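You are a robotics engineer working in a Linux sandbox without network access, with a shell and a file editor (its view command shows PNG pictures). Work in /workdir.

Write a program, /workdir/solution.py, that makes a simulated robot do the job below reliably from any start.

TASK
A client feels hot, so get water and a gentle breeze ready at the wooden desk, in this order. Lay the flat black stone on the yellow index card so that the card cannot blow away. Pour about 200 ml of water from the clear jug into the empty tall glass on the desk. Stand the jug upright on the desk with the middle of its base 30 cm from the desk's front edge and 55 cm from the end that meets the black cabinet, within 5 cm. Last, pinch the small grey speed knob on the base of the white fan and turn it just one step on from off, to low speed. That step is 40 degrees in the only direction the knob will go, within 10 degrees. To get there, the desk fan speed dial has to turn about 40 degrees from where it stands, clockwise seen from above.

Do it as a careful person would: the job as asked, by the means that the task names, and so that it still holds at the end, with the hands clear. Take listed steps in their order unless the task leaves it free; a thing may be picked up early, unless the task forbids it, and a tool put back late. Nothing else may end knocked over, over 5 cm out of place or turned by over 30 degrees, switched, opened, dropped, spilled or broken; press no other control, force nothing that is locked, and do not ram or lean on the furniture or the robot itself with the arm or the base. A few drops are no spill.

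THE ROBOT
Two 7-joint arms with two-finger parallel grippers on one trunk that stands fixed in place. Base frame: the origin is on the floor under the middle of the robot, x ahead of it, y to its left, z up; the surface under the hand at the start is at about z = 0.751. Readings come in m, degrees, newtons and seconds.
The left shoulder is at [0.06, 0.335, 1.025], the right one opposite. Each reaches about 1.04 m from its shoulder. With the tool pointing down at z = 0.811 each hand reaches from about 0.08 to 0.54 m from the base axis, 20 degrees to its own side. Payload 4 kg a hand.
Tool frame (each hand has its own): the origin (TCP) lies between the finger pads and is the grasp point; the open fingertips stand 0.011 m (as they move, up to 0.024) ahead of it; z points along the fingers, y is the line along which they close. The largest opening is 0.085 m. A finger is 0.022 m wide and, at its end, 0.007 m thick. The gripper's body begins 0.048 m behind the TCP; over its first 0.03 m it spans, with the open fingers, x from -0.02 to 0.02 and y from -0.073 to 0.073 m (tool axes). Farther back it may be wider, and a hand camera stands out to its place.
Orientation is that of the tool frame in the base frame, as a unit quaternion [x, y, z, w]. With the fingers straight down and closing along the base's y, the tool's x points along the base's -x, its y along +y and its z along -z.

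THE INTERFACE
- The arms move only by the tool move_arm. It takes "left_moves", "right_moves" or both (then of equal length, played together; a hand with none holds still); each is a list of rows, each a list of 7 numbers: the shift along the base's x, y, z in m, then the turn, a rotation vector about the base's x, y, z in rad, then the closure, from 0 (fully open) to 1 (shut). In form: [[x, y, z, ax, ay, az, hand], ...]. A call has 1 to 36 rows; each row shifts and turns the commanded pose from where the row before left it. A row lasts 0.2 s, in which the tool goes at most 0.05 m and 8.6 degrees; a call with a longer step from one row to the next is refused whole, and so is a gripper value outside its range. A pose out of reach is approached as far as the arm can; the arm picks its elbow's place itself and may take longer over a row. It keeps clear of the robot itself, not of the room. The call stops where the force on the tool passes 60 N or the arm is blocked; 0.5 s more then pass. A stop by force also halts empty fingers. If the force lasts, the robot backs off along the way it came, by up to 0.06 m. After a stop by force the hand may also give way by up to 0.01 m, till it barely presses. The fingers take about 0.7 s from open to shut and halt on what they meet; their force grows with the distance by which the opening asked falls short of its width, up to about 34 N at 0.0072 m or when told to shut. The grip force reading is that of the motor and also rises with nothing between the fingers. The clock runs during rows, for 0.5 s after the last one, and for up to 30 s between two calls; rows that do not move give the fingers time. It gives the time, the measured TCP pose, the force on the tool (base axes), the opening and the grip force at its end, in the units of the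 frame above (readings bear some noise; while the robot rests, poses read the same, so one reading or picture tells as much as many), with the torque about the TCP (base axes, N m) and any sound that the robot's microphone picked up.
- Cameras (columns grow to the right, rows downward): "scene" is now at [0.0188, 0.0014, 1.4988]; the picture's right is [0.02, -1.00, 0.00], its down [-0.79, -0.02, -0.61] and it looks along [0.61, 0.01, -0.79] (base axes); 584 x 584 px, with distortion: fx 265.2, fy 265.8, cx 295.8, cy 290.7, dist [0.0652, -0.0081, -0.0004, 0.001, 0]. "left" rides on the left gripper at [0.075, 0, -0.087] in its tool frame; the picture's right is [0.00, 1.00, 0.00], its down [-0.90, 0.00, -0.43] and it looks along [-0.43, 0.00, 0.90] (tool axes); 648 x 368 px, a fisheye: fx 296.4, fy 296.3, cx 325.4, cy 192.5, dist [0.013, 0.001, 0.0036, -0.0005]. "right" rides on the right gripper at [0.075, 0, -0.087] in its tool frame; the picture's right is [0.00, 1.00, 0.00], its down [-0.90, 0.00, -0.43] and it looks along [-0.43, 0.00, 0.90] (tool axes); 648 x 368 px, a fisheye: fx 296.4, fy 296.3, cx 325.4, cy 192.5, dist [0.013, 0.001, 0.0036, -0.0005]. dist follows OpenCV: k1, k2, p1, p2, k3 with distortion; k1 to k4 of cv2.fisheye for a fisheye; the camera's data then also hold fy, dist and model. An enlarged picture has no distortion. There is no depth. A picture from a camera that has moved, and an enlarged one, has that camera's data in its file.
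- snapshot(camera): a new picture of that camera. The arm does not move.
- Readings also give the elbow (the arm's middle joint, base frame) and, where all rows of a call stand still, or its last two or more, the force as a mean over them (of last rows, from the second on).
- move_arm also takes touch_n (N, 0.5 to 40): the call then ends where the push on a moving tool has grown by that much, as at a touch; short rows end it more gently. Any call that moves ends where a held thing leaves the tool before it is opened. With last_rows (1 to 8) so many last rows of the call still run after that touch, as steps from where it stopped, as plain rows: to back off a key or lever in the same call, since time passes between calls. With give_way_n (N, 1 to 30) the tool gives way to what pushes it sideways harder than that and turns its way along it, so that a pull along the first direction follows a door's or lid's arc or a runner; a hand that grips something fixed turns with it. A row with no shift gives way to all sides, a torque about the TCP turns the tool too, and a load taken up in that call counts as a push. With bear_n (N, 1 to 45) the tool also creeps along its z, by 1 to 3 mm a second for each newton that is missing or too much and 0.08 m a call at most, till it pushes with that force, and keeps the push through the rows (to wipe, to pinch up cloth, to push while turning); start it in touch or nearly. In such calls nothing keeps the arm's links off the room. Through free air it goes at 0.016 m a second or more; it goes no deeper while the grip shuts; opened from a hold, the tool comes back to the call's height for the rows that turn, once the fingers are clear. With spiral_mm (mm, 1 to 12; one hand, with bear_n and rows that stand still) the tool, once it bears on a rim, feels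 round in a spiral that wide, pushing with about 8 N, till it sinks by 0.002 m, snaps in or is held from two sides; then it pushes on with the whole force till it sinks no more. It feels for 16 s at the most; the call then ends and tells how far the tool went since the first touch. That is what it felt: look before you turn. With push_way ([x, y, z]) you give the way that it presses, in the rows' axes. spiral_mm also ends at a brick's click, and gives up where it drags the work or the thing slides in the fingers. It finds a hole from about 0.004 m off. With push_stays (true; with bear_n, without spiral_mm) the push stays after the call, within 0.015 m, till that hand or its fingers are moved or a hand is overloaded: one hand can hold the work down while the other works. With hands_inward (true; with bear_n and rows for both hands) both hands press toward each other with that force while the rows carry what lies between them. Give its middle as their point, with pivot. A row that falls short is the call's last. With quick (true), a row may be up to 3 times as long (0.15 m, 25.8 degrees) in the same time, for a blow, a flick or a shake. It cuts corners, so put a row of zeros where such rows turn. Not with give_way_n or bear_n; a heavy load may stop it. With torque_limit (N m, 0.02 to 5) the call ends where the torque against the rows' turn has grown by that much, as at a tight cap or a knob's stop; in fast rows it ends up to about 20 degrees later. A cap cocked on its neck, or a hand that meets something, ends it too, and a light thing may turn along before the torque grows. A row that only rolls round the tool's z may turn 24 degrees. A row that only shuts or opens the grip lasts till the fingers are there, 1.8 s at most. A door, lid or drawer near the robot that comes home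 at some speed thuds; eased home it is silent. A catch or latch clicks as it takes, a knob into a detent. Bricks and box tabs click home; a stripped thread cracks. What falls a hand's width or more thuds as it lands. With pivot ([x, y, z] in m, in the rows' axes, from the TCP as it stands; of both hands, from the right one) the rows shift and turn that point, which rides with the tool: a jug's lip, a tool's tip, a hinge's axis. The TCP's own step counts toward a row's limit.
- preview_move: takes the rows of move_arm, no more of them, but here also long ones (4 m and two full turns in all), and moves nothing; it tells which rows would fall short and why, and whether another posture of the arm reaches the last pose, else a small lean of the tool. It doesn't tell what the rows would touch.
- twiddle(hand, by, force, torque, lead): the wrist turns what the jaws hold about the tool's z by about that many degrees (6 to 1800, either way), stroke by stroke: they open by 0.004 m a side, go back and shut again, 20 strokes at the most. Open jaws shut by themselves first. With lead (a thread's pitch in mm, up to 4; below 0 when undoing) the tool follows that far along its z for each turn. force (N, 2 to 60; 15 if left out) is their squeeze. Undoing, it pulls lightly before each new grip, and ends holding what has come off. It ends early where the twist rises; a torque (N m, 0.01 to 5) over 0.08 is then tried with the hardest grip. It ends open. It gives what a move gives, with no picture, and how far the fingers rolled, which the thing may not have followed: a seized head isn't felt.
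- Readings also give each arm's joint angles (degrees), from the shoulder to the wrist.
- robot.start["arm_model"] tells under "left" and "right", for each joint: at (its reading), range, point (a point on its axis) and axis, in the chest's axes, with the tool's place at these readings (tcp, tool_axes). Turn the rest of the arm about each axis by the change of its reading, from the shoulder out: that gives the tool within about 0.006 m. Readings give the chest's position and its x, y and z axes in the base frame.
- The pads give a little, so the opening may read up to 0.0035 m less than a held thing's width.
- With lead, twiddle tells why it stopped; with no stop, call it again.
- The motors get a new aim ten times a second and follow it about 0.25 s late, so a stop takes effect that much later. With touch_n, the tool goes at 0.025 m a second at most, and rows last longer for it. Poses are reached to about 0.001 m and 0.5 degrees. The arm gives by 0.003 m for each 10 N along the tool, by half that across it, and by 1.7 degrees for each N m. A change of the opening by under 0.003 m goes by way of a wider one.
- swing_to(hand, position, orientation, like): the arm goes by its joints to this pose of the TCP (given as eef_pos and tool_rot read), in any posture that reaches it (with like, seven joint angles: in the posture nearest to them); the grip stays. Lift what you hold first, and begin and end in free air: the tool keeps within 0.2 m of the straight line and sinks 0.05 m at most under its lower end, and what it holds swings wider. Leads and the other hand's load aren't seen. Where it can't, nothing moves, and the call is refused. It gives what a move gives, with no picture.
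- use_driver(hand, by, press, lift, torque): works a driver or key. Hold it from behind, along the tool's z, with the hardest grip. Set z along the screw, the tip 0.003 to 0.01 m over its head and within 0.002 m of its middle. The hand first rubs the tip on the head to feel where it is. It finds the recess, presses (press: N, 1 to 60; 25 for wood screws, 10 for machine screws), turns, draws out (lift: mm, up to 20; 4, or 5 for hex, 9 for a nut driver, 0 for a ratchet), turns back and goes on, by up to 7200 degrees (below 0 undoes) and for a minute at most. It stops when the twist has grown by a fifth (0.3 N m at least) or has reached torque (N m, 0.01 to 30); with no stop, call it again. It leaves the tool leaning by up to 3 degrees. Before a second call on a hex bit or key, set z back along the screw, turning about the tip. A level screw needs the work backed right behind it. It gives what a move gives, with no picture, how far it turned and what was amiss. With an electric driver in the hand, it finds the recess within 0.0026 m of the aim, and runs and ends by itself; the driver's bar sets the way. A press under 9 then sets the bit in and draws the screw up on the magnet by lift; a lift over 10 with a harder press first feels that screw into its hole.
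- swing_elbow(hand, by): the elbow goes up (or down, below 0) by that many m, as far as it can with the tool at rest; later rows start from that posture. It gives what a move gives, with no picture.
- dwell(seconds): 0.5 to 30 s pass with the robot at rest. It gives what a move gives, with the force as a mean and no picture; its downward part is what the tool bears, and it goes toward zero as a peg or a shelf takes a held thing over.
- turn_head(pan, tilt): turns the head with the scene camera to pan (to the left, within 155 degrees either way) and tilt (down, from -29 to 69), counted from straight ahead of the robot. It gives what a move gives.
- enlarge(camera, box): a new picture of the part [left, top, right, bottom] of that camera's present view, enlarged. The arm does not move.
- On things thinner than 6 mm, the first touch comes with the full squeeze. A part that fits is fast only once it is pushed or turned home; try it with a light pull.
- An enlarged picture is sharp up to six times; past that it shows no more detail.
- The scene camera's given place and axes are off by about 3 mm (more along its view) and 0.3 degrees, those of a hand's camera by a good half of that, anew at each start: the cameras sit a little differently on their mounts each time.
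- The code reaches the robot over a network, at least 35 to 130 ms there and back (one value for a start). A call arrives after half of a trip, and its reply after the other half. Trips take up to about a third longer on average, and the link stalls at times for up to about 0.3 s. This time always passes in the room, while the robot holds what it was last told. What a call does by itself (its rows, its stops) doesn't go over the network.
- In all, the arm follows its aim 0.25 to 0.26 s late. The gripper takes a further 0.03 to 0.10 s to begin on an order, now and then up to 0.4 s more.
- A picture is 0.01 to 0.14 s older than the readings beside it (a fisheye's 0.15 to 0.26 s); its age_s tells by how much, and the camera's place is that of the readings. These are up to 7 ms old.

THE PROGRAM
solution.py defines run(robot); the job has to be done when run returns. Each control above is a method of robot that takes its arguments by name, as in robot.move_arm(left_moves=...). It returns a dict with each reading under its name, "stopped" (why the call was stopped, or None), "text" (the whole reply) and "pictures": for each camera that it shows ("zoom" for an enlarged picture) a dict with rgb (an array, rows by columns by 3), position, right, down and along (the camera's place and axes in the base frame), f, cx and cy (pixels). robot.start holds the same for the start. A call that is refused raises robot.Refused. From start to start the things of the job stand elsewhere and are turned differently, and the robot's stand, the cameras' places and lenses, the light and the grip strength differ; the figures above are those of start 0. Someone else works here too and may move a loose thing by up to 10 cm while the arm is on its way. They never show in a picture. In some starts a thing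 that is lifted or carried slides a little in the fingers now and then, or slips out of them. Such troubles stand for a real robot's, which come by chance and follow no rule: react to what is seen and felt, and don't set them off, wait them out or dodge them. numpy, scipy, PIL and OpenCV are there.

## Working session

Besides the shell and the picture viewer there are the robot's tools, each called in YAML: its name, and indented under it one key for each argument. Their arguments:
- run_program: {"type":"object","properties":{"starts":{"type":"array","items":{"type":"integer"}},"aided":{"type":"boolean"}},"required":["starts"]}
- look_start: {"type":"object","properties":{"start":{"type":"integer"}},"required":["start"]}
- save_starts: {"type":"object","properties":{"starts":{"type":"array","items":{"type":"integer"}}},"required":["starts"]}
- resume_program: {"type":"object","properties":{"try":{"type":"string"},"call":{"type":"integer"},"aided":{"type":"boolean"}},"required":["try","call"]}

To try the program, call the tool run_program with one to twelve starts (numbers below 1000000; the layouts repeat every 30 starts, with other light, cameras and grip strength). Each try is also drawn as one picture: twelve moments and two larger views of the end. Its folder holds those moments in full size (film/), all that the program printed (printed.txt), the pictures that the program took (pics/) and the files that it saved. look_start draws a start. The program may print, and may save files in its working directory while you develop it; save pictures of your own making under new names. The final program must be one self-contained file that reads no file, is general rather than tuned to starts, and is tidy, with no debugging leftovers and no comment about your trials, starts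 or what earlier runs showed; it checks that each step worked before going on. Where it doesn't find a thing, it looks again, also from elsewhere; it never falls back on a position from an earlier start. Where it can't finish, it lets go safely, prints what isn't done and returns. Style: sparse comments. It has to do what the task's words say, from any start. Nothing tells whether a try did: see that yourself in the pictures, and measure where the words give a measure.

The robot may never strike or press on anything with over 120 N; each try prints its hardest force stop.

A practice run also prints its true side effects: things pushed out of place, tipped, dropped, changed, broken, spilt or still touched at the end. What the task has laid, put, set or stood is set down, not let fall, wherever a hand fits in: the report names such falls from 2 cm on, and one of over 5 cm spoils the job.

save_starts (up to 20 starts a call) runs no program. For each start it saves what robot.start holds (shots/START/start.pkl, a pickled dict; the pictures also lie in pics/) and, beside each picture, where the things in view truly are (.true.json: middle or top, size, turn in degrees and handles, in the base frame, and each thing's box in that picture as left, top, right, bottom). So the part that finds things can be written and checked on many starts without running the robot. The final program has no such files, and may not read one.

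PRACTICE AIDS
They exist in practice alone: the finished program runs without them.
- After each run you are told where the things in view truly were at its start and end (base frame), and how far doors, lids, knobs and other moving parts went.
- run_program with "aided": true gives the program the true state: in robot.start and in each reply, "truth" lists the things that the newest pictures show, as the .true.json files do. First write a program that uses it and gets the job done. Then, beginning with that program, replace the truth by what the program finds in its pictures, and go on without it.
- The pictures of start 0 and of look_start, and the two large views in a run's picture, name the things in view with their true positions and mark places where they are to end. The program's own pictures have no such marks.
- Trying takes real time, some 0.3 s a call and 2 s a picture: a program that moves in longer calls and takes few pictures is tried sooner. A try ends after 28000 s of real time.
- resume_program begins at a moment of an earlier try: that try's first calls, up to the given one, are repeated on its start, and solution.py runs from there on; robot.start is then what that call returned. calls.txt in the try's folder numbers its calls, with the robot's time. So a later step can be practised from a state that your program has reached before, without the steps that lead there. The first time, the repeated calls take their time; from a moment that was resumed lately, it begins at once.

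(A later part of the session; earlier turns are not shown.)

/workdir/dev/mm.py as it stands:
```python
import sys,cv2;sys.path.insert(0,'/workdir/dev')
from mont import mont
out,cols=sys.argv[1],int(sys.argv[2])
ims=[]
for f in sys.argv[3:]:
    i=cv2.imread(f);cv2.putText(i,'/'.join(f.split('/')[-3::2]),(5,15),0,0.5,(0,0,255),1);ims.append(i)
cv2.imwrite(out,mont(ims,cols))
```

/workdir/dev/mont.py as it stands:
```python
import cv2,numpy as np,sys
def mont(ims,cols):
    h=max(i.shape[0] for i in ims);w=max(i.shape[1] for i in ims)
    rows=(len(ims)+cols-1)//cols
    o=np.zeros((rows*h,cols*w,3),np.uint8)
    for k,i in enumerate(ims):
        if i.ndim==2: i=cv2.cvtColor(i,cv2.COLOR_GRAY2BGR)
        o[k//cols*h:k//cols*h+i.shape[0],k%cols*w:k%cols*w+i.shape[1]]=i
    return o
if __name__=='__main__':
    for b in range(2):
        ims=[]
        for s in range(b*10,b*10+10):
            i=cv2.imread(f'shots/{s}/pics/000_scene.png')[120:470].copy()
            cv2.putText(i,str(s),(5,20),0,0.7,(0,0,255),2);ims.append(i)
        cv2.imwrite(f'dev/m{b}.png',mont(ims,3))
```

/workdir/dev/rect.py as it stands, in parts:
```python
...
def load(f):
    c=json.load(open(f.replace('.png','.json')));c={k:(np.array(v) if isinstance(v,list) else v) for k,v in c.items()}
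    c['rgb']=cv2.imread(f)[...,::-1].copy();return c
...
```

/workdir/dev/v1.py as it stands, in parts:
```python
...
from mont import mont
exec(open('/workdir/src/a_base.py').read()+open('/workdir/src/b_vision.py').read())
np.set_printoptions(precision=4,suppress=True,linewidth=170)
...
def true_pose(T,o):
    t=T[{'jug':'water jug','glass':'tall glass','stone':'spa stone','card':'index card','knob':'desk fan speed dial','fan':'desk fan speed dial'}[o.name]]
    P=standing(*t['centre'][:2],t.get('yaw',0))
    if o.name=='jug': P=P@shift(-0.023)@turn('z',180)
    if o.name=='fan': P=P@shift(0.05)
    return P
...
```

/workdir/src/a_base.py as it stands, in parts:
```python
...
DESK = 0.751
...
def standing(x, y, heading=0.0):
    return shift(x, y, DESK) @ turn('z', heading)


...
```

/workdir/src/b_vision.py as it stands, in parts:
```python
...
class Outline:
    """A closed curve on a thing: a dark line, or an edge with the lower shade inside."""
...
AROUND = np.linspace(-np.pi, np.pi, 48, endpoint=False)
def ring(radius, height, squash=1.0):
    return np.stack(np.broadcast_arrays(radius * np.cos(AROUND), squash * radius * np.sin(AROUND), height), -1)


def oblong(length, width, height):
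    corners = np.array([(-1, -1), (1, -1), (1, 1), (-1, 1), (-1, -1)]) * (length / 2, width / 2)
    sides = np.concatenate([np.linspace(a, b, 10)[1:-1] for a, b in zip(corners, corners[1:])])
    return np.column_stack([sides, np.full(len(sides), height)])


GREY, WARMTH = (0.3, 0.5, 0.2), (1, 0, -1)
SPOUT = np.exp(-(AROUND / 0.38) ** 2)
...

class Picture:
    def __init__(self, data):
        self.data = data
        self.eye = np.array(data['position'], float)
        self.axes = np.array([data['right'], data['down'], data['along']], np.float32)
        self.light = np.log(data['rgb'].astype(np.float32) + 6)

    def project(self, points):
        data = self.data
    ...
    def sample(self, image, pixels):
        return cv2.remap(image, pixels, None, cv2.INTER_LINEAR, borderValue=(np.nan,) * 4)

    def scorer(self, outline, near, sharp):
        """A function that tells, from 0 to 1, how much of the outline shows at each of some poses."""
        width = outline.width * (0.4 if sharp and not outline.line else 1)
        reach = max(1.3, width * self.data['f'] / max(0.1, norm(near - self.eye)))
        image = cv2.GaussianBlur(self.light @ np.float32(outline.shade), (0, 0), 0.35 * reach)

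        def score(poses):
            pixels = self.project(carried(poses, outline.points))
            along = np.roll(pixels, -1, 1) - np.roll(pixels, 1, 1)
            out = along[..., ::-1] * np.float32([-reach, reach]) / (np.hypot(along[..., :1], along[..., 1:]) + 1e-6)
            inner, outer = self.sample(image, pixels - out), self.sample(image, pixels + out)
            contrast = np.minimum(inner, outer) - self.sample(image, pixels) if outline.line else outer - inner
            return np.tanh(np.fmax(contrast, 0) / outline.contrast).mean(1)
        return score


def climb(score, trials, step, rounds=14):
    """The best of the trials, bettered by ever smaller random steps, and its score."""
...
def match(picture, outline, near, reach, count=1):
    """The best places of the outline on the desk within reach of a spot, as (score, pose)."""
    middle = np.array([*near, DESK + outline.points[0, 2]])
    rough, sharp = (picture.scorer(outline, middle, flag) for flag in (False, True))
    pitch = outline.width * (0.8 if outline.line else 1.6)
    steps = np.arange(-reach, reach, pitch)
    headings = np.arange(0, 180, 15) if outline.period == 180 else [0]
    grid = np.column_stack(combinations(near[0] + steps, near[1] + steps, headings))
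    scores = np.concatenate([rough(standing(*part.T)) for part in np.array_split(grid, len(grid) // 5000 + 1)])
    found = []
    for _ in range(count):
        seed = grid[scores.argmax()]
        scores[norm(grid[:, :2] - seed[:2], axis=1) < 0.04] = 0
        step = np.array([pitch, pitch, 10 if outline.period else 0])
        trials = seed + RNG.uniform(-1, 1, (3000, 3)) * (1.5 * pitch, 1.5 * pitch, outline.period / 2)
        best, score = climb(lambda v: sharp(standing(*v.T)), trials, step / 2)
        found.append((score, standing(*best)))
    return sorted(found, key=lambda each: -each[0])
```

View /workdir/dev/a.png

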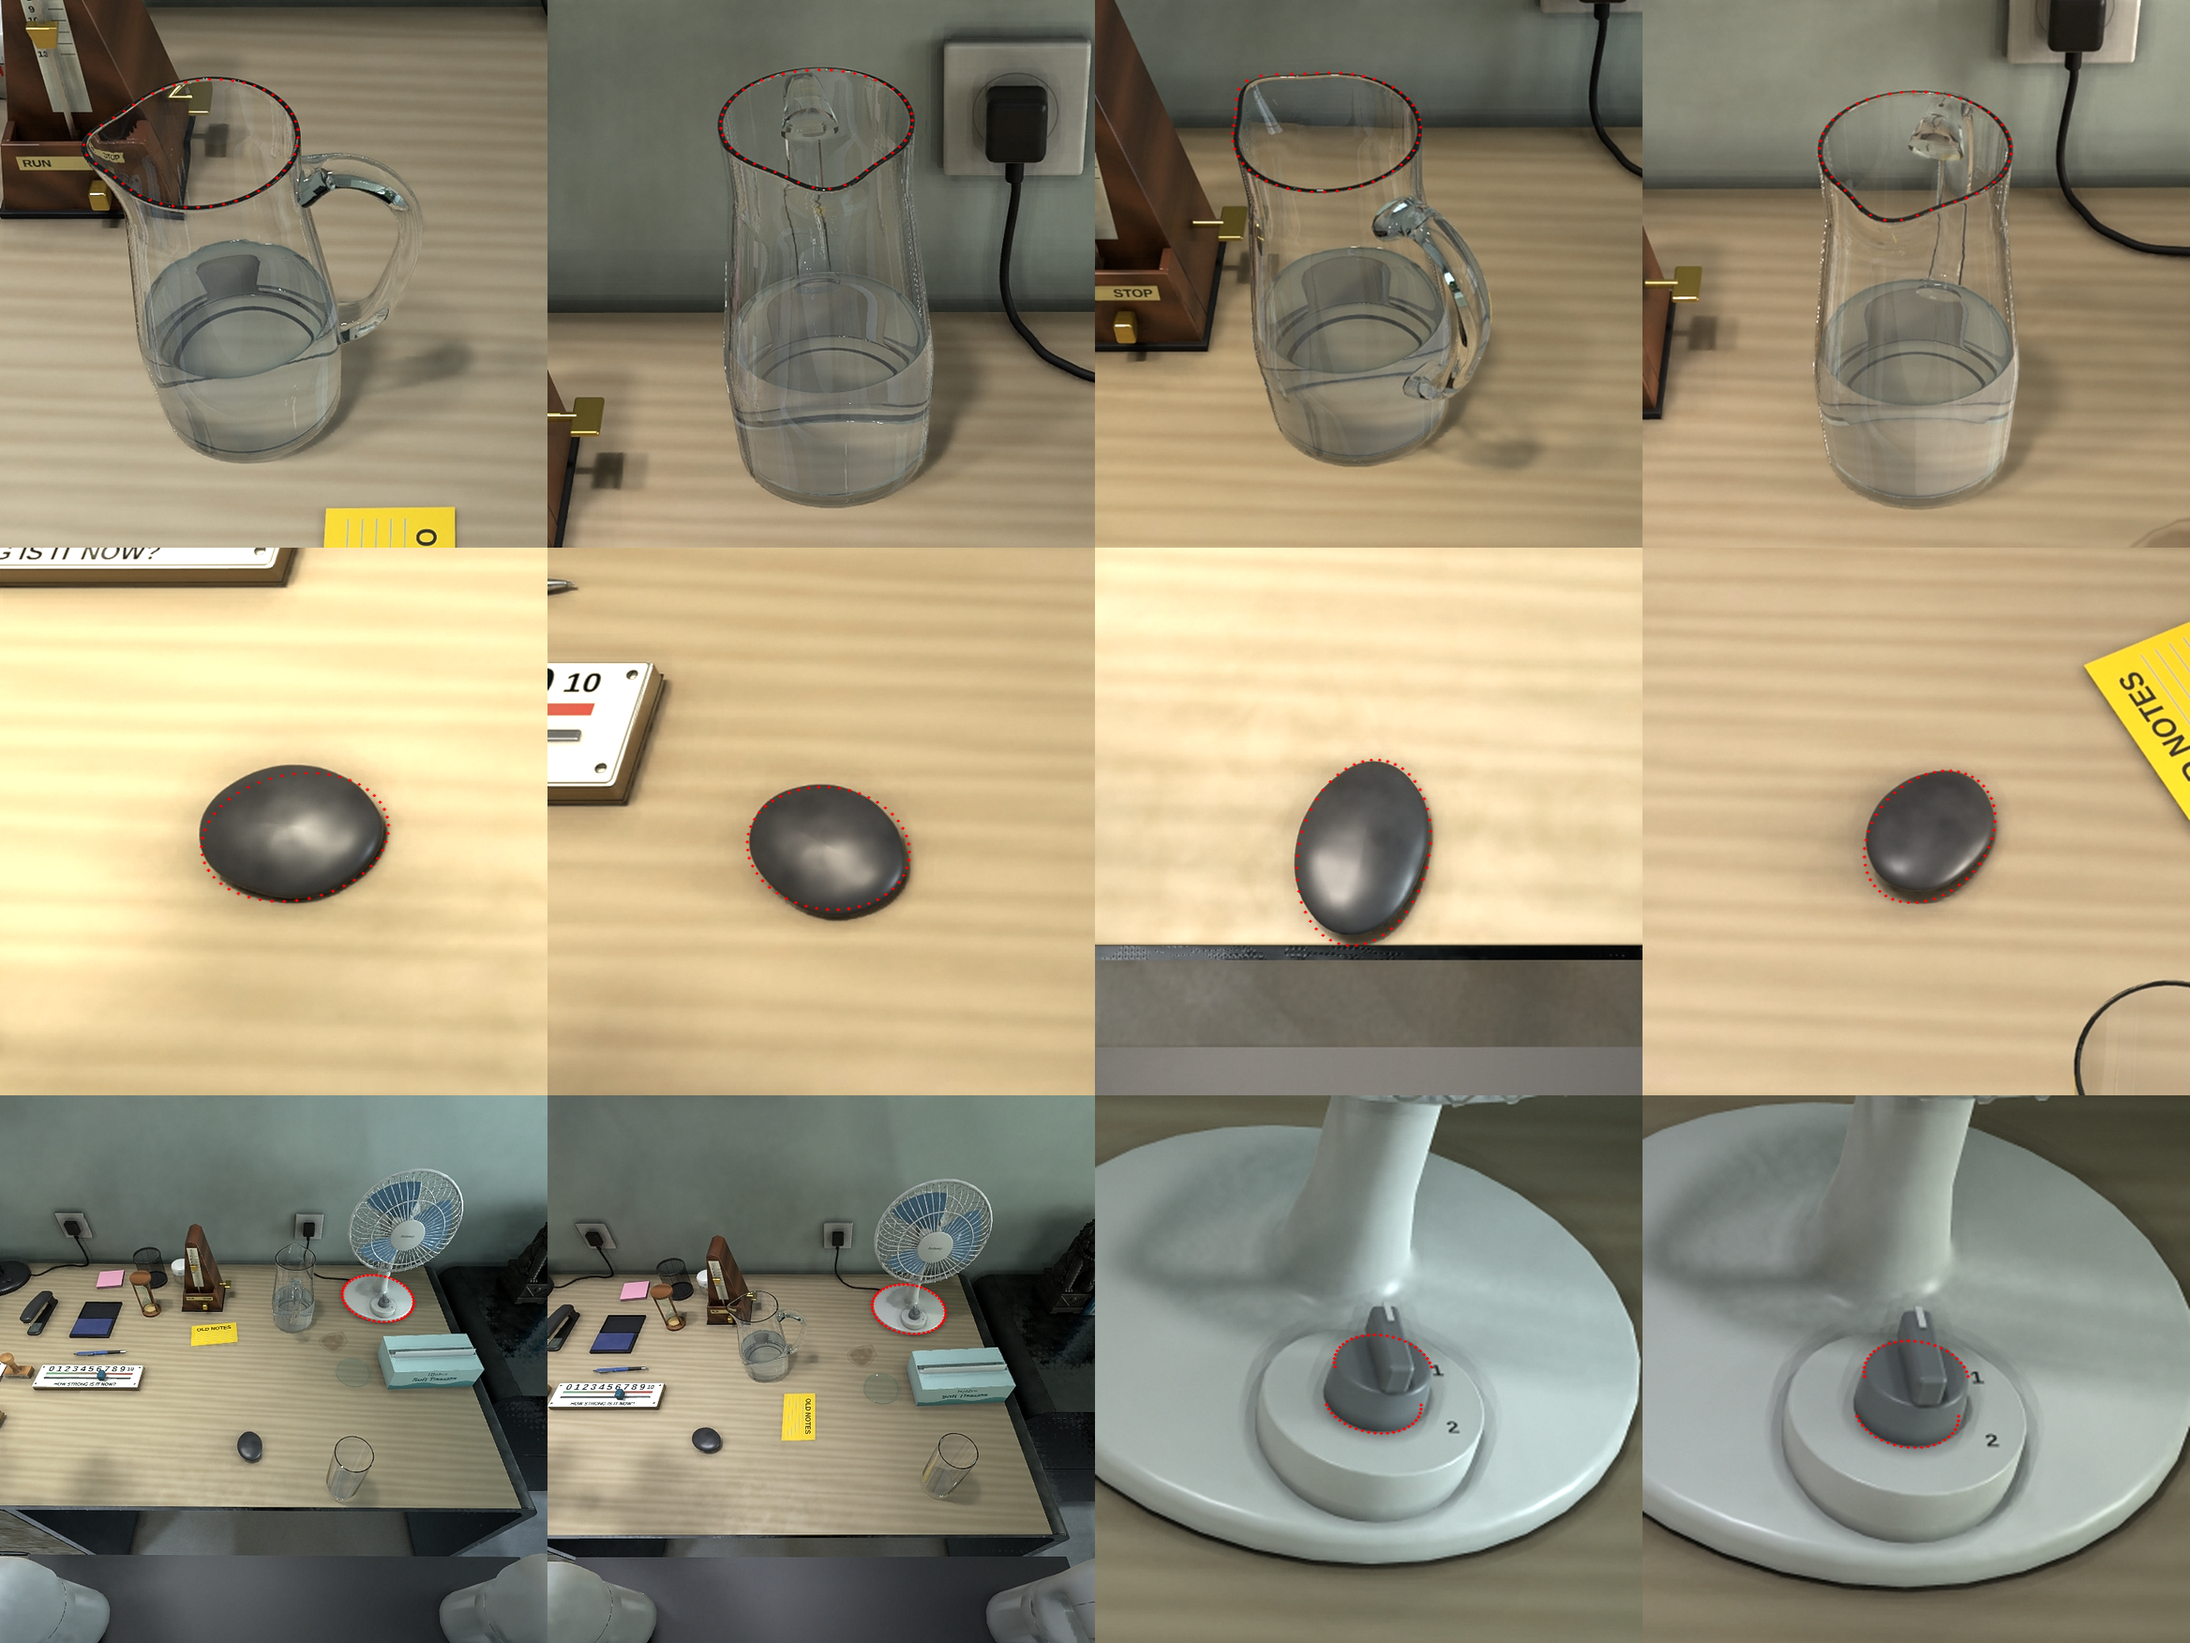

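```bash
cd /workdir; python3 dev/mm.py dev/a.png 3 runs/008_start11/pics/{007,009,027}_left.png runs/008_start11/pics/{037,060,070}_zoom.png; cut -c1-260 runs/008_start11/printed.txt | head -32
```

```text
park None p [0.3541, 0.3686, 1.1935] F [-0.4, 0.8, 0.0] T [0.04, 0.01, -0.01] o 0.0849 0.0 q [5.3, -2.1, 12.3, 81.5, 0.6, 100.5, 8.2] el [0.0464, 0.336, 1.4452] | [0.968, 0.071, 0.856] -15.0 0 [[1.046, 0.05, 0.885]] []
park None p [0.3538, -0.4291, 1.175] F [0.4, -0.2, 0.0] T [0.01, 0.02, 0.0] o 0.0851 0.0 q [5.0, -0.9, 23.4, 83.7, 0.4, 97.2, 19.4] el [0.0573, -0.3371, 1.4428] | [0.968, 0.071, 0.856] -15.0 0 [[1.046, 0.05, 0.885]] []
via None p [0.6506, 0.1197, 1.0991] F [0.6, 0.2, 0.6] T [0.02, 0.02, -0.02] o 0.0322 0.1 q [22.3, 15.8, 1.2, 95.1, 8.2, 24.4, -11.4] el [0.17, 0.2931, 1.4272] | [0.968, 0.071, 0.856] -15.0 0 [[1.046, 0.05, 0.885]] []
pre None p [0.9329, 0.0289, 1.0047] F [0.0, 0.5, 1.0] T [0.03, 0.06, -0.02] o 0.0322 0.0 q [19.9, 69.6, 0.9, 10.8, 2.3, 54.5, -4.6] el [0.432, 0.2016, 1.1687] | [0.968, 0.071, 0.856] -15.0 0 [[1.046, 0.05, 0.885]] []
at None p [0.9332, 0.0285, 0.9479] F [0.7, -0.7, 2.8] T [0.1, 0.1, -0.03] o 0.0324 0.5 q [20.1, 68.1, 1.1, 24.8, 2.8, 42.1, -5.4] el [0.4282, 0.2, 1.1811] | [0.968, 0.071, 0.856] -15.0 0 [[1.046, 0.05, 0.885]] []
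shut None p [0.9349, 0.0344, 0.9484] F [1.96, 2.77, 3.36] T [0.35, 0.2, -0.17] o 0.0129 30.0 | [0.968, 0.071, 0.856] -14.0 0 [[1.046, 0.052, 0.885]] []
up None p [0.9337, 0.0342, 0.9486] F [3.2, 2.7, -4.0] T [0.39, -0.05, -0.31] o 0.0127 29.8 | [0.967, 0.071, 0.856] -15.0 0 [[1.045, 0.051, 0.885]] []
up None p [0.9317, 0.0339, 0.9489] F [4.8, 2.3, -4.3] T [0.43, -0.02, -0.26] o 0.0115 29.4 | [0.966, 0.07, 0.857] -15.0 0 [[1.044, 0.049, 0.886]] []
carry None p [0.7792, 0.0096, 0.9557] F [0.1, -1.2, -12.7] T [-0.38, 0.34, -0.03] o 0.0096 30.4 q [30.6, 44.8, 7.6, 72.2, 5.8, 20.6, -16.0] el [0.3175, 0.1833, 1.326] | [0.82, 0.039, 0.862] -16.0 5 [[0.895, 0.02, 0.897]] []
carry None p [0.5797, 0.0079, 0.9744] F [0.3, 0.5, -15.6] T [-0.59, -0.09, -0.05] o 0.0079 29.7 q [78.5, 52.2, 55.5, 72.9, 3.0, 60.6, -81.3] el [0.1346, 0.0032, 1.2769] | [0.589, 0.058, 0.876] 35.0 10 [[0.65, 0.105, 0.914]] []
down None p [0.5832, 0.004, 0.9627] F [3.5, -3.8, 11.5] T [-0.65, 0.45, 0.09] o 0.0076 30.3 | [0.592, 0.057, 0.866] 34.0 9 [[0.653, 0.102, 0.905]] []
open None p [0.5843, 0.0002, 0.9657] F [0.99, -1.82, -4.02] T [0.01, 0.03, -0.07] o 0.0331 1.6 | [0.604, 0.05, 0.856] 24.0 0 [[0.678, 0.083, 0.885]] []
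off None p [0.5795, 0.008, 1.0355] F [-0.1, -0.6, 0.0] T [-0.01, 0.02, 0.03] o 0.0325 0.1 q [77.8, 48.5, 56.1, 67.1, 5.2, 67.9, -78.0] el [0.1357, 0.0202, 1.3025] | [0.604, 0.049, 0.856] 23.0 0 [[0.678, 0.08, 0.885]] []
via0 None p [0.5, 0.2514, 1.1177] F [0.6, 0.0, 0.3] T [0.03, -0.01, -0.01] o 0.0384 0.0 q [102.5, 15.1, 80.2, 104.7, 30.4, 54.8, -78.1] el [0.0423, 0.2148, 1.428] | [0.604, 0.049, 0.856] 23.0 0 [[0.678, 0.08, 0.885]] []
via None p [0.6444, 0.1664, 1.0444] F [-0.2, -0.2, -0.5] T [-0.03, 0.01, 0.0] o 0.0384 0.1 q [-49.6, 64.4, -76.9, 91.6, -8.5, 33.1, 73.8] el [0.2974, 0.6257, 1.2111] | [0.604, 0.049, 0.856] 23.0 0 [[0.678, 0.08, 0.885]] []
pre None p [0.6437, 0.1672, 0.9156] F [0.2, -0.2, 0.8] T [0.03, 0.0, -0.01] o 0.0384 0.1 q [-48.8, 78.8, -72.3, 95.1, -2.7, 25.4, 83.0] el [0.3258, 0.6461, 1.1115] | [0.604, 0.049, 0.856] 23.0 0 [[0.678, 0.08, 0.885]] []
at None p [0.6768, 0.0776, 0.8791] F [-0.5, -1.0, 0.0] T [0.03, 0.01, 0.0] o 0.0384 0.0 | [0.604, 0.049, 0.856] 23.0 0 [[0.678, 0.08, 0.885]] []
shut None p [0.6769, 0.0776, 0.8799] F [0.19, -0.1, 0.02] T [-0.11, 0.21, 0.02] o 0.0149 29.7 | [0.604, 0.049, 0.856] 23.0 0 [[0.678, 0.08, 0.885]] []
up None p [0.6759, 0.0781, 0.9418] F [0.6, -0.2, -14.9] T [0.39, -1.14, -0.03] o 0.02 30.3 | [0.61, 0.054, 0.899] 22.0 14 [[0.677, 0.08, 0.946]] []
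dwell None p [0.676, 0.0782, 0.9417] F [-0.03, -0.02, -15.22] T [0.42, -1.15, -0.01] o 0.02 30.0 | [0.61, 0.054, 0.899] 22.0 14 [[0.677, 0.08, 0.946]] []
t20 None p [0.6302, -0.0405, 0.9815] F [-0.3, 0.2, -14.9] T [0.29, -0.62, 0.02] o 0.02 29.6 q [-19.3, 61.1, -67.7, 111.3, -10.0, -28.2, 77.6] el [0.4006, 0.462, 1.2336] | [0.587, -0.067, 0.918] 34.0 34 [[0.629, -0.039, 0.986]] []
t45 None p [0.5898, -0.0677, 1.0185] F [-0.4, -0.2, -14.9] T [0.21, -0.33, 0.0] o 0.0152 29.4 q [-6.3, 48.4, -58.6, 119.3, -12.2, -47.1, 86.0] el [0.3664, 0.3734, 1.3077] | [0.561, -0.088, 0.943] 38.0 46 [[0.588, -0.067, 1.021]] []
dwell None p [0.5898, -0.0678, 1.0186] F [-0.01, -0.05, -15.2] T [0.22, -0.3, 0.01] o 0.0152 29.9 | [0.561, -0.089, 0.944] 38.0 46 [[0.588, -0.067, 1.021]] []
t52 None p [0.5759, -0.0779, 1.0233] F [0.5, 0.7, -15.7] T [0.19, -0.17, 0.03] o 0.0149 29.6 | [0.554, -0.097, 0.944] 39.0 50 [[0.577, -0.078, 1.024]] []
  dwell None p [0.5762, -0.0775, 1.0232] F [-0.13, 0.04, -15.19] T [0.18, -0.22, 0.03] o 0.0149 30.6 | [0.554, -0.096, 0.944] 39.0 50 [[0.577, -0.078, 1.024]] []
t55 None p [0.5732, -0.0794, 1.0337] F [-0.6, -0.1, -15.6] T [0.15, -0.15, 0.0] o 0.0149 29.7 | [0.554, -0.096, 0.953] 40.0 53 [[0.574, -0.08, 1.035]] []
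  dwell None p [0.5728, -0.0796, 1.0338] F [0.2, 0.08, -15.26] T [0.17, -0.11, -0.01] o 0.0149 30.2 | [0.554, -0.097, 0.953] 40.0 53 [[0.574, -0.08, 1.035]] []
t58 None p [0.5682, -0.0826, 1.0416] F [0.2, 0.1, -15.1] T [0.12, -0.08, -0.05] o 0.0149 29.7 | [0.553, -0.097, 0.96] 40.0 56 [[0.569, -0.083, 1.043]] []
  dwell None p [0.5682, -0.0826, 1.0412] F [0.02, -0.1, -15.25] T [0.09, -0.05, 0.02] o 0.0149 30.4 | [0.553, -0.097, 0.96] 40.0 56 [[0.569, -0.083, 1.042]] []
t61 None p [0.5644, -0.0855, 1.0491] F [0.2, -0.1, -14.1] T [0.03, 0.0, -0.03] o 0.0149 29.9 | [0.552, -0.098, 0.966] 41.0 59 [[0.565, -0.086, 1.05]] []
  dwell None p [0.5643, -0.0851, 1.0492] F [-0.09, 0.08, -15.23] T [0.03, -0.01, 0.02] o 0.0149 30.2 | [0.552, -0.097, 0.966] 41.0 59 [[0.565, -0.086, 1.05]] []
t64 None p [0.5595, -0.0892, 1.0572] F [0.0, 0.0, -14.7] T [0.02, 0.04, 0.0] o 0.0149 30.2 | [0.551, -0.099, 0.974] 41.0 62 [[0.56, -0.09, 1.058]] []
```

View /workdir/dev/a.png

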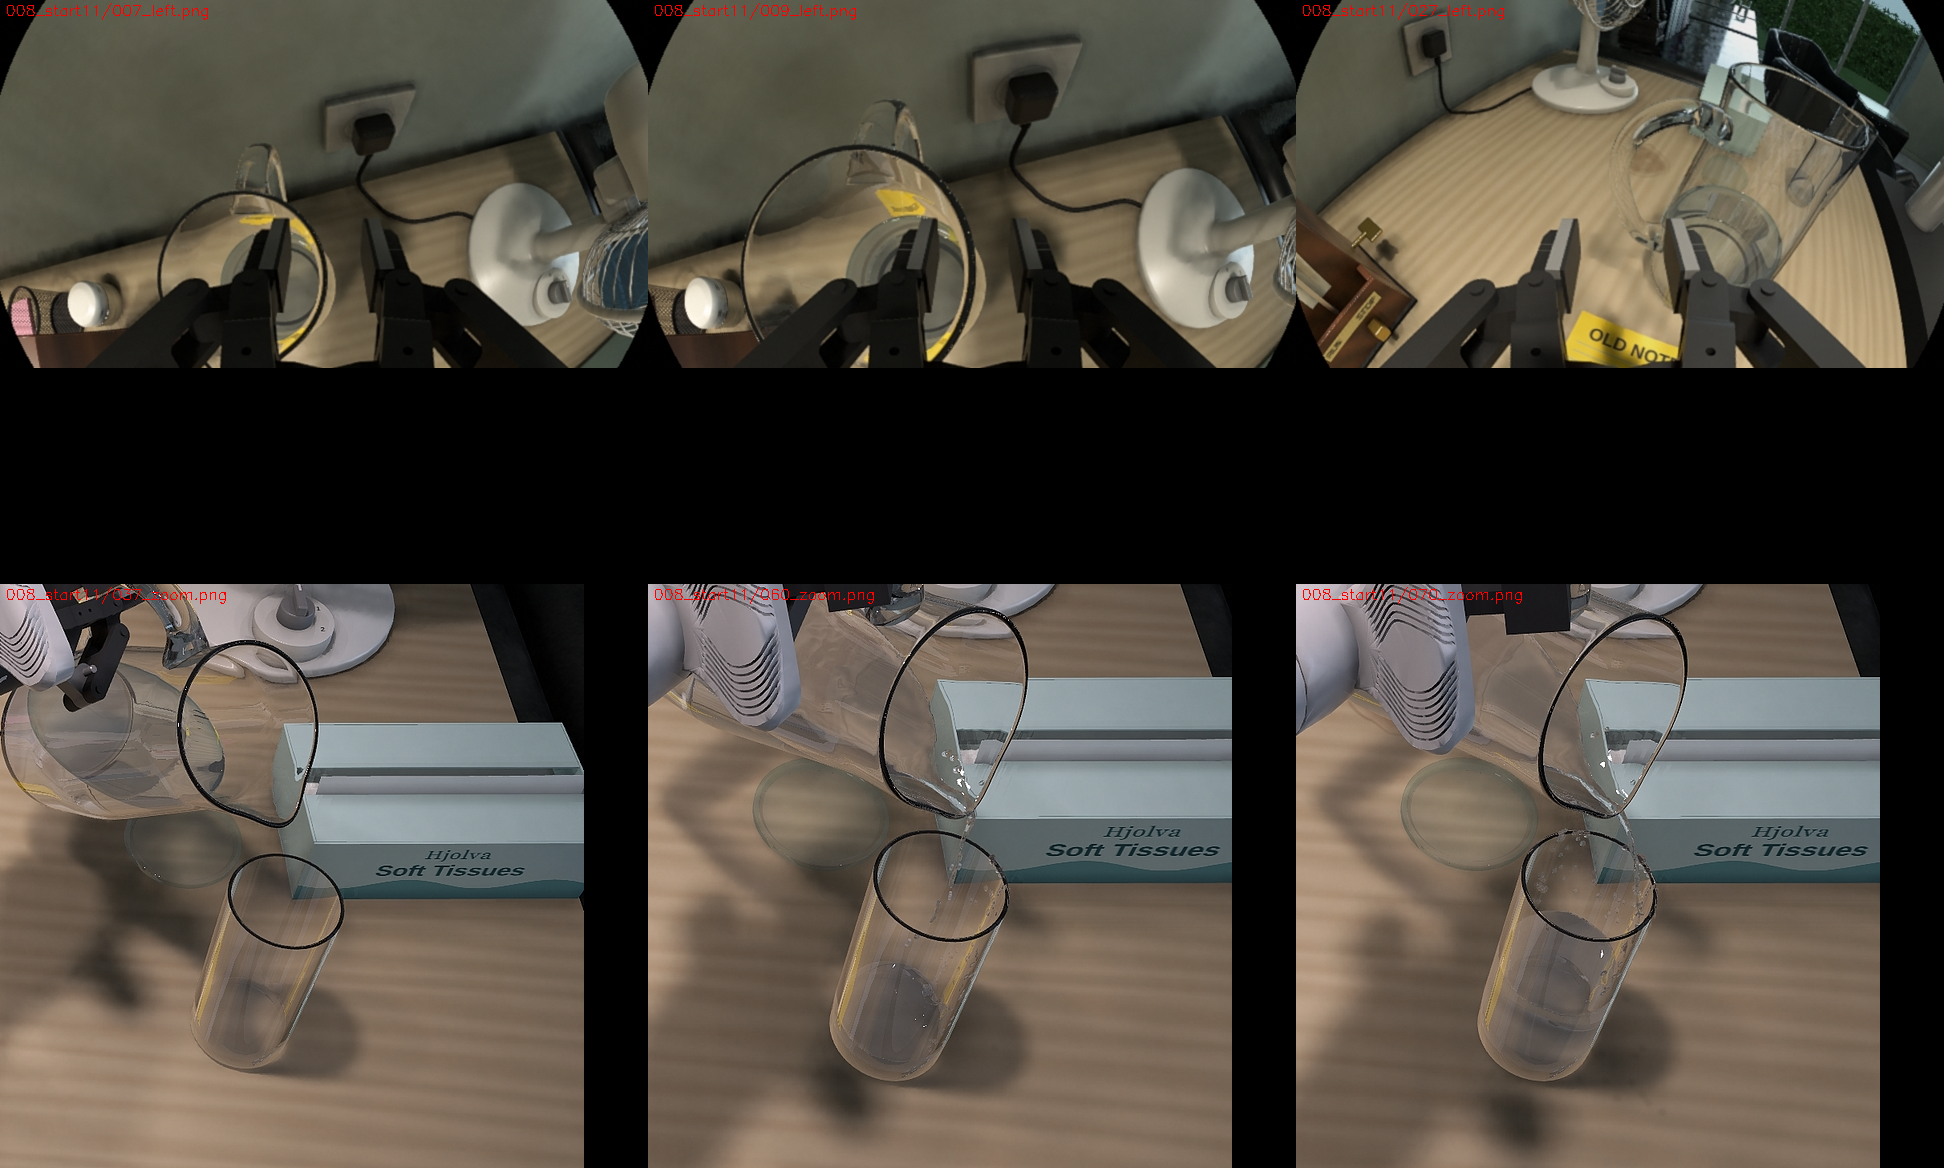

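```bash
cd /workdir; python3 - <<'E'
s=open('src/b_vision.py').read()
a=s.index('GREY, WARMTH');b=s.index('class Picture')
s=s[:a]+'''GREY = (0.3, 0.5, 0.2)
JUG = Outline('jug', ring(0.0488 + 0.0131 * np.exp(-(AROUND / 0.346) ** 2), 0.209), GREY, 0.35, 0.003, line=True)
GLASS = Outline('glass', ring(0.0332, 0.157), GREY, 0.35, 0.003, line=True, period=0)
STONE = Outline('stone', ring(0.0375, 0.011, 0.755), (2, 0, -1), 0.9, 0.006, period=180)
CARD = Outline('card', oblong(0.127, 0.076, 0.002), (-0.5, -0.5, 1), 0.8, 0.005, period=180)
FAN = Outline('fan', ring(0.108, 0.006), (1, 0, -1), 0.25, 0.006, period=0)
KNOB = Outline('knob', ring(0.0152, np.where(np.cos(AROUND) < 0, 0.036, 0.05)), GREY, 0.4, 0.002, period=0)


'''+s[b:]
s=s.replace("def scorer(self, outline, near, sharp):","def scorer(self, outline, near):").replace("        width = outline.width * (0.4 if sharp and not outline.line else 1)\n","").replace("max(1.3, width *","max(1.3, outline.width *")
s=s.replace("""    middle = np.array([*near, DESK + outline.points[0, 2]])
    rough, sharp = (picture.scorer(outline, middle, flag) for flag in (False, True))
""","""    score = picture.scorer(outline, np.array([*near, DESK + outline.points[0, 2]]))
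""").replace("rough(standing","score(standing").replace("""        best, score = climb(lambda v: sharp(standing(*v.T)), trials, step / 2)
        found.append((score, standing(*best)))""","""        best, top = climb(lambda v: score(standing(*v.T)), trials, step / 2)
        found.append((top, standing(*best)))""")
open('src/b_vision.py','w').write(s)
E
sed -i 's/P=P@shift(0.05)/P=P@shift(0.07)/' dev/v1.py
python3 dev/v1.py | sed 's/np.float64//g' | sort -k2,2 -s
cat > dev/d1.py <<'E'
from v1 import *
ims=[]
for run in sorted(glob.glob('/workdir/runs/009_*'))[:6]:
    pic=Picture(load(run+'/pics/005_zoom.png'))
    X,Y=np.meshgrid(np.arange(0.1,1.2,0.005),np.arange(-0.7,0.8,0.005),indexing='ij')
    L=pic.sample(cv2.GaussianBlur(pic.light,(0,0),1),pic.project(np.dstack([X,Y,0*X+DESK])))
    C=np.dstack([L[...,0]-L[...,2],L[...,0]-L[...,1],L[...,1]])
    row=[np.clip((C[...,0]+0.1)*300,0,255),np.clip((C[...,1]+0.15)*600,0,255),np.clip((C[...,2]-3)*100,0,255)]
    ims.append(cv2.applyColorMap(np.nan_to_num(np.hstack([r[::-1,::-1] for r in row])).astype(np.uint8),cv2.COLORMAP_JET))
cv2.imwrite('/workdir/dev/a.png',mont(ims,2))
E
cd dev; python3 d1.py
```

```text
32 card 0.9s [(0.84, (0.004)), (0.84, (0.004)), (0.39, (0.03))] | zoom 0.82 [0.0041 0.0008] 0.6
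33 card 0.9s [(0.79, (0.002)), (0.79, (0.002)), (0.79, (0.002))] | zoom 0.8 [-0.0008  0.0021] -0.2
34 card 0.8s [(0.8, (0.005)), (0.35, (0.039)), (0.35, (0.036))] | zoom 0.8 [-0.0036  0.0034] 0.4
36 card 0.9s [(0.81, (0.004)), (0.81, (0.004)), (0.6, (0.005))] | zoom 0.8 [0.0039 0.0014] 0.2
42 card 0.9s [(0.79, (0.006)), (0.34, (0.041)), (0.33, (0.038))] | zoom 0.78 [-0.0026 -0.0054] -0.4
43 card 1.4s [(0.8, (0.013)), (0.63, (0.019)), (0.35, (0.03))] | zoom 0.8 [-0.0125 -0.0008] -0.5
46 card 1.3s [(0.81, (0.007)), (0.81, (0.007)), (0.81, (0.007))] | zoom 0.79 [-0.0056  0.0038] -0.9
49 card 1.1s [(0.8, (0.003)), (0.34, (0.035)), (0.34, (0.033))] | zoom 0.8 [-0.0012 -0.0029] -0.6
32 fan 0.2s [(0.7, (0.002)), (0.44, (0.801)), (0.42, (0.266))] | zoom 0.67 [-0.0002 -0.002 ] 0.0
33 fan 0.2s [(0.7, (0.003)), (0.39, (0.275)), (0.32, (0.629))] | zoom 0.68 [-0.0019  0.0019] 0.0
34 fan 0.2s [(0.69, (0.011)), (0.41, (0.797)), (0.39, (0.275))] | zoom 0.68 [-0.0086  0.0051] 0.0
36 fan 0.2s [(0.72, (0.005)), (0.4, (0.263)), (0.37, (0.649))] | zoom 0.7 [0.0039 0.0015] 0.0
42 fan 0.2s [(0.72, (0.008)), (0.36, (0.254)), (0.35, (0.552))] | zoom 0.71 [-0.005  -0.0052] 0.0
43 fan 0.4s [(0.69, (0.021)), (0.37, (0.287)), (0.33, (0.509))] | zoom 0.67 [-0.0207  0.0019] 0.0
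46 fan 0.3s [(0.7, (0.01)), (0.39, (0.281)), (0.34, (0.651))] | zoom 0.68 [-0.0105  0.002 ] 0.0
49 fan 0.2s [(0.73, (0.006)), (0.41, (0.269)), (0.4, (0.789))] | zoom 0.7 [-0.0043 -0.0041] 0.0
32 glass 1.3s [(0.87, (0.002)), (0.44, (0.66)), (0.42, (0.766))] | zoom 0.95 [0.0017 0.    ] 0.0
33 glass 1.2s [(0.88, (0.002)), (0.44, (0.733)), (0.4, (0.831))] | zoom 0.97 [-0.0017  0.0016] -0.0
34 glass 1.5s [(0.75, (0.006)), (0.45, (0.796)), (0.35, (0.715))] | zoom 0.95 [-0.002   0.0052] -0.0
36 glass 1.3s [(0.94, (0.004)), (0.47, (0.725)), (0.44, (0.831))] | zoom 0.98 [0.0031 0.0003] -0.0
42 glass 1.2s [(0.35, (0.002)), (0.3, (0.875)), (0.22, (0.385))] | zoom 0.53 [-0.0005 -0.0028] -0.0
43 glass 1.2s [(0.77, (0.008)), (0.44, (0.636)), (0.25, (0.622))] | zoom 0.97 [-0.0089 -0.0009] -0.0
46 glass 1.7s [(0.81, (0.007)), (0.37, (0.819)), (0.33, (0.72))] | zoom 0.97 [-0.0068  0.0022] -0.0
49 glass 1.3s [(0.69, (0.002)), (0.44, (0.667)), (0.22, (0.498))] | zoom 0.94 [-0.0002 -0.0026] 0.0
32 jug 1.3s [(0.61, (0.007)), (0.26, (0.085)), (0.22, (0.433))] | zoom 0.78 [ 0.005 -0.001] -0.4
33 jug 1.4s [(0.59, (0.003)), (0.34, (0.255)), (0.22, (0.25))] | zoom 0.67 [-0.001   0.0028] 0.6
34 jug 1.5s [(0.58, (0.011)), (0.32, (0.267)), (0.25, (0.369))] | zoom 0.79 [-0.0121  0.003 ] -0.6
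36 jug 1.3s [(0.64, (0.006)), (0.36, (0.216)), (0.25, (0.099))] | zoom 0.78 [0.0039 0.0017] 1.0
42 jug 1.6s [(0.7, (0.004)), (0.31, (0.15)), (0.24, (0.303))] | zoom 0.92 [-0.0027 -0.0043] 1.8
43 jug 1.3s [(0.54, (0.016)), (0.31, (0.195)), (0.22, (0.356))] | zoom 0.7 [-0.018  -0.0009] -5.0
46 jug 1.5s [(0.55, (0.005)), (0.33, (0.19)), (0.25, (0.301))] | zoom 0.85 [-0.0048  0.0027] -0.0
49 jug 1.7s [(0.44, (0.005)), (0.29, (0.135)), (0.19, (0.45))] | zoom 0.77 [-0.0058 -0.003 ] 0.5
32 knob 0.0s [] | zoom 0.66 [-0.0007 -0.0007] 0.0
33 knob 0.0s [] | zoom 0.66 [-0.0027  0.0022] 0.0
34 knob 0.0s [] | zoom 0.65 [-0.0084  0.0062] 0.0
36 knob 0.0s [] | zoom 0.65 [0.0019 0.0017] 0.0
42 knob 0.0s [] | zoom 0.65 [-0.0056 -0.0029] 0.0
43 knob 0.0s [] | zoom 0.69 [-0.0195  0.0043] 0.0
46 knob 0.0s [] | zoom 0.68 [-0.0103  0.0033] 0.0
49 knob 0.0s [] | zoom 0.68 [-0.0051 -0.0014] 0.0
32 stone 1.2s [(0.84, (0.001)), (0.78, (0.664)), (0.53, (0.751))] | zoom 0.87 [-0.0019 -0.0001] 4.9
33 stone 0.9s [(0.87, (0.005)), (0.71, (0.532)), (0.55, (0.784))] | zoom 0.9 [-0.0064 -0.0024] -1.6
34 stone 1.0s [(0.85, (0.004)), (0.76, (0.572)), (0.52, (0.669))] | zoom 0.88 [-0.0047 -0.0031] 3.5
36 stone 1.0s [(0.84, (0.001)), (0.74, (0.746)), (0.6, (0.59))] | zoom 0.86 [-0.0001 -0.0003] 3.0
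42 stone 1.0s [(0.87, (0.008)), (0.73, (0.545)), (0.59, (0.889))] | zoom 0.89 [-0.0037 -0.0089] -11.9
43 stone 1.1s [(0.86, (0.015)), (0.74, (0.456)), (0.57, (0.785))] | zoom 0.88 [-0.0148 -0.0055] -9.2
46 stone 1.4s [(0.71, (0.732)), (0.59, (0.729)), (0.54, (0.828))] | zoom 0.76 [-0.0066  0.0028] -0.8
49 stone 0.9s [(0.77, (0.007)), (0.76, (0.528)), (0.54, (0.515))] | zoom 0.82 [-0.0072 -0.0055] 11.8
```

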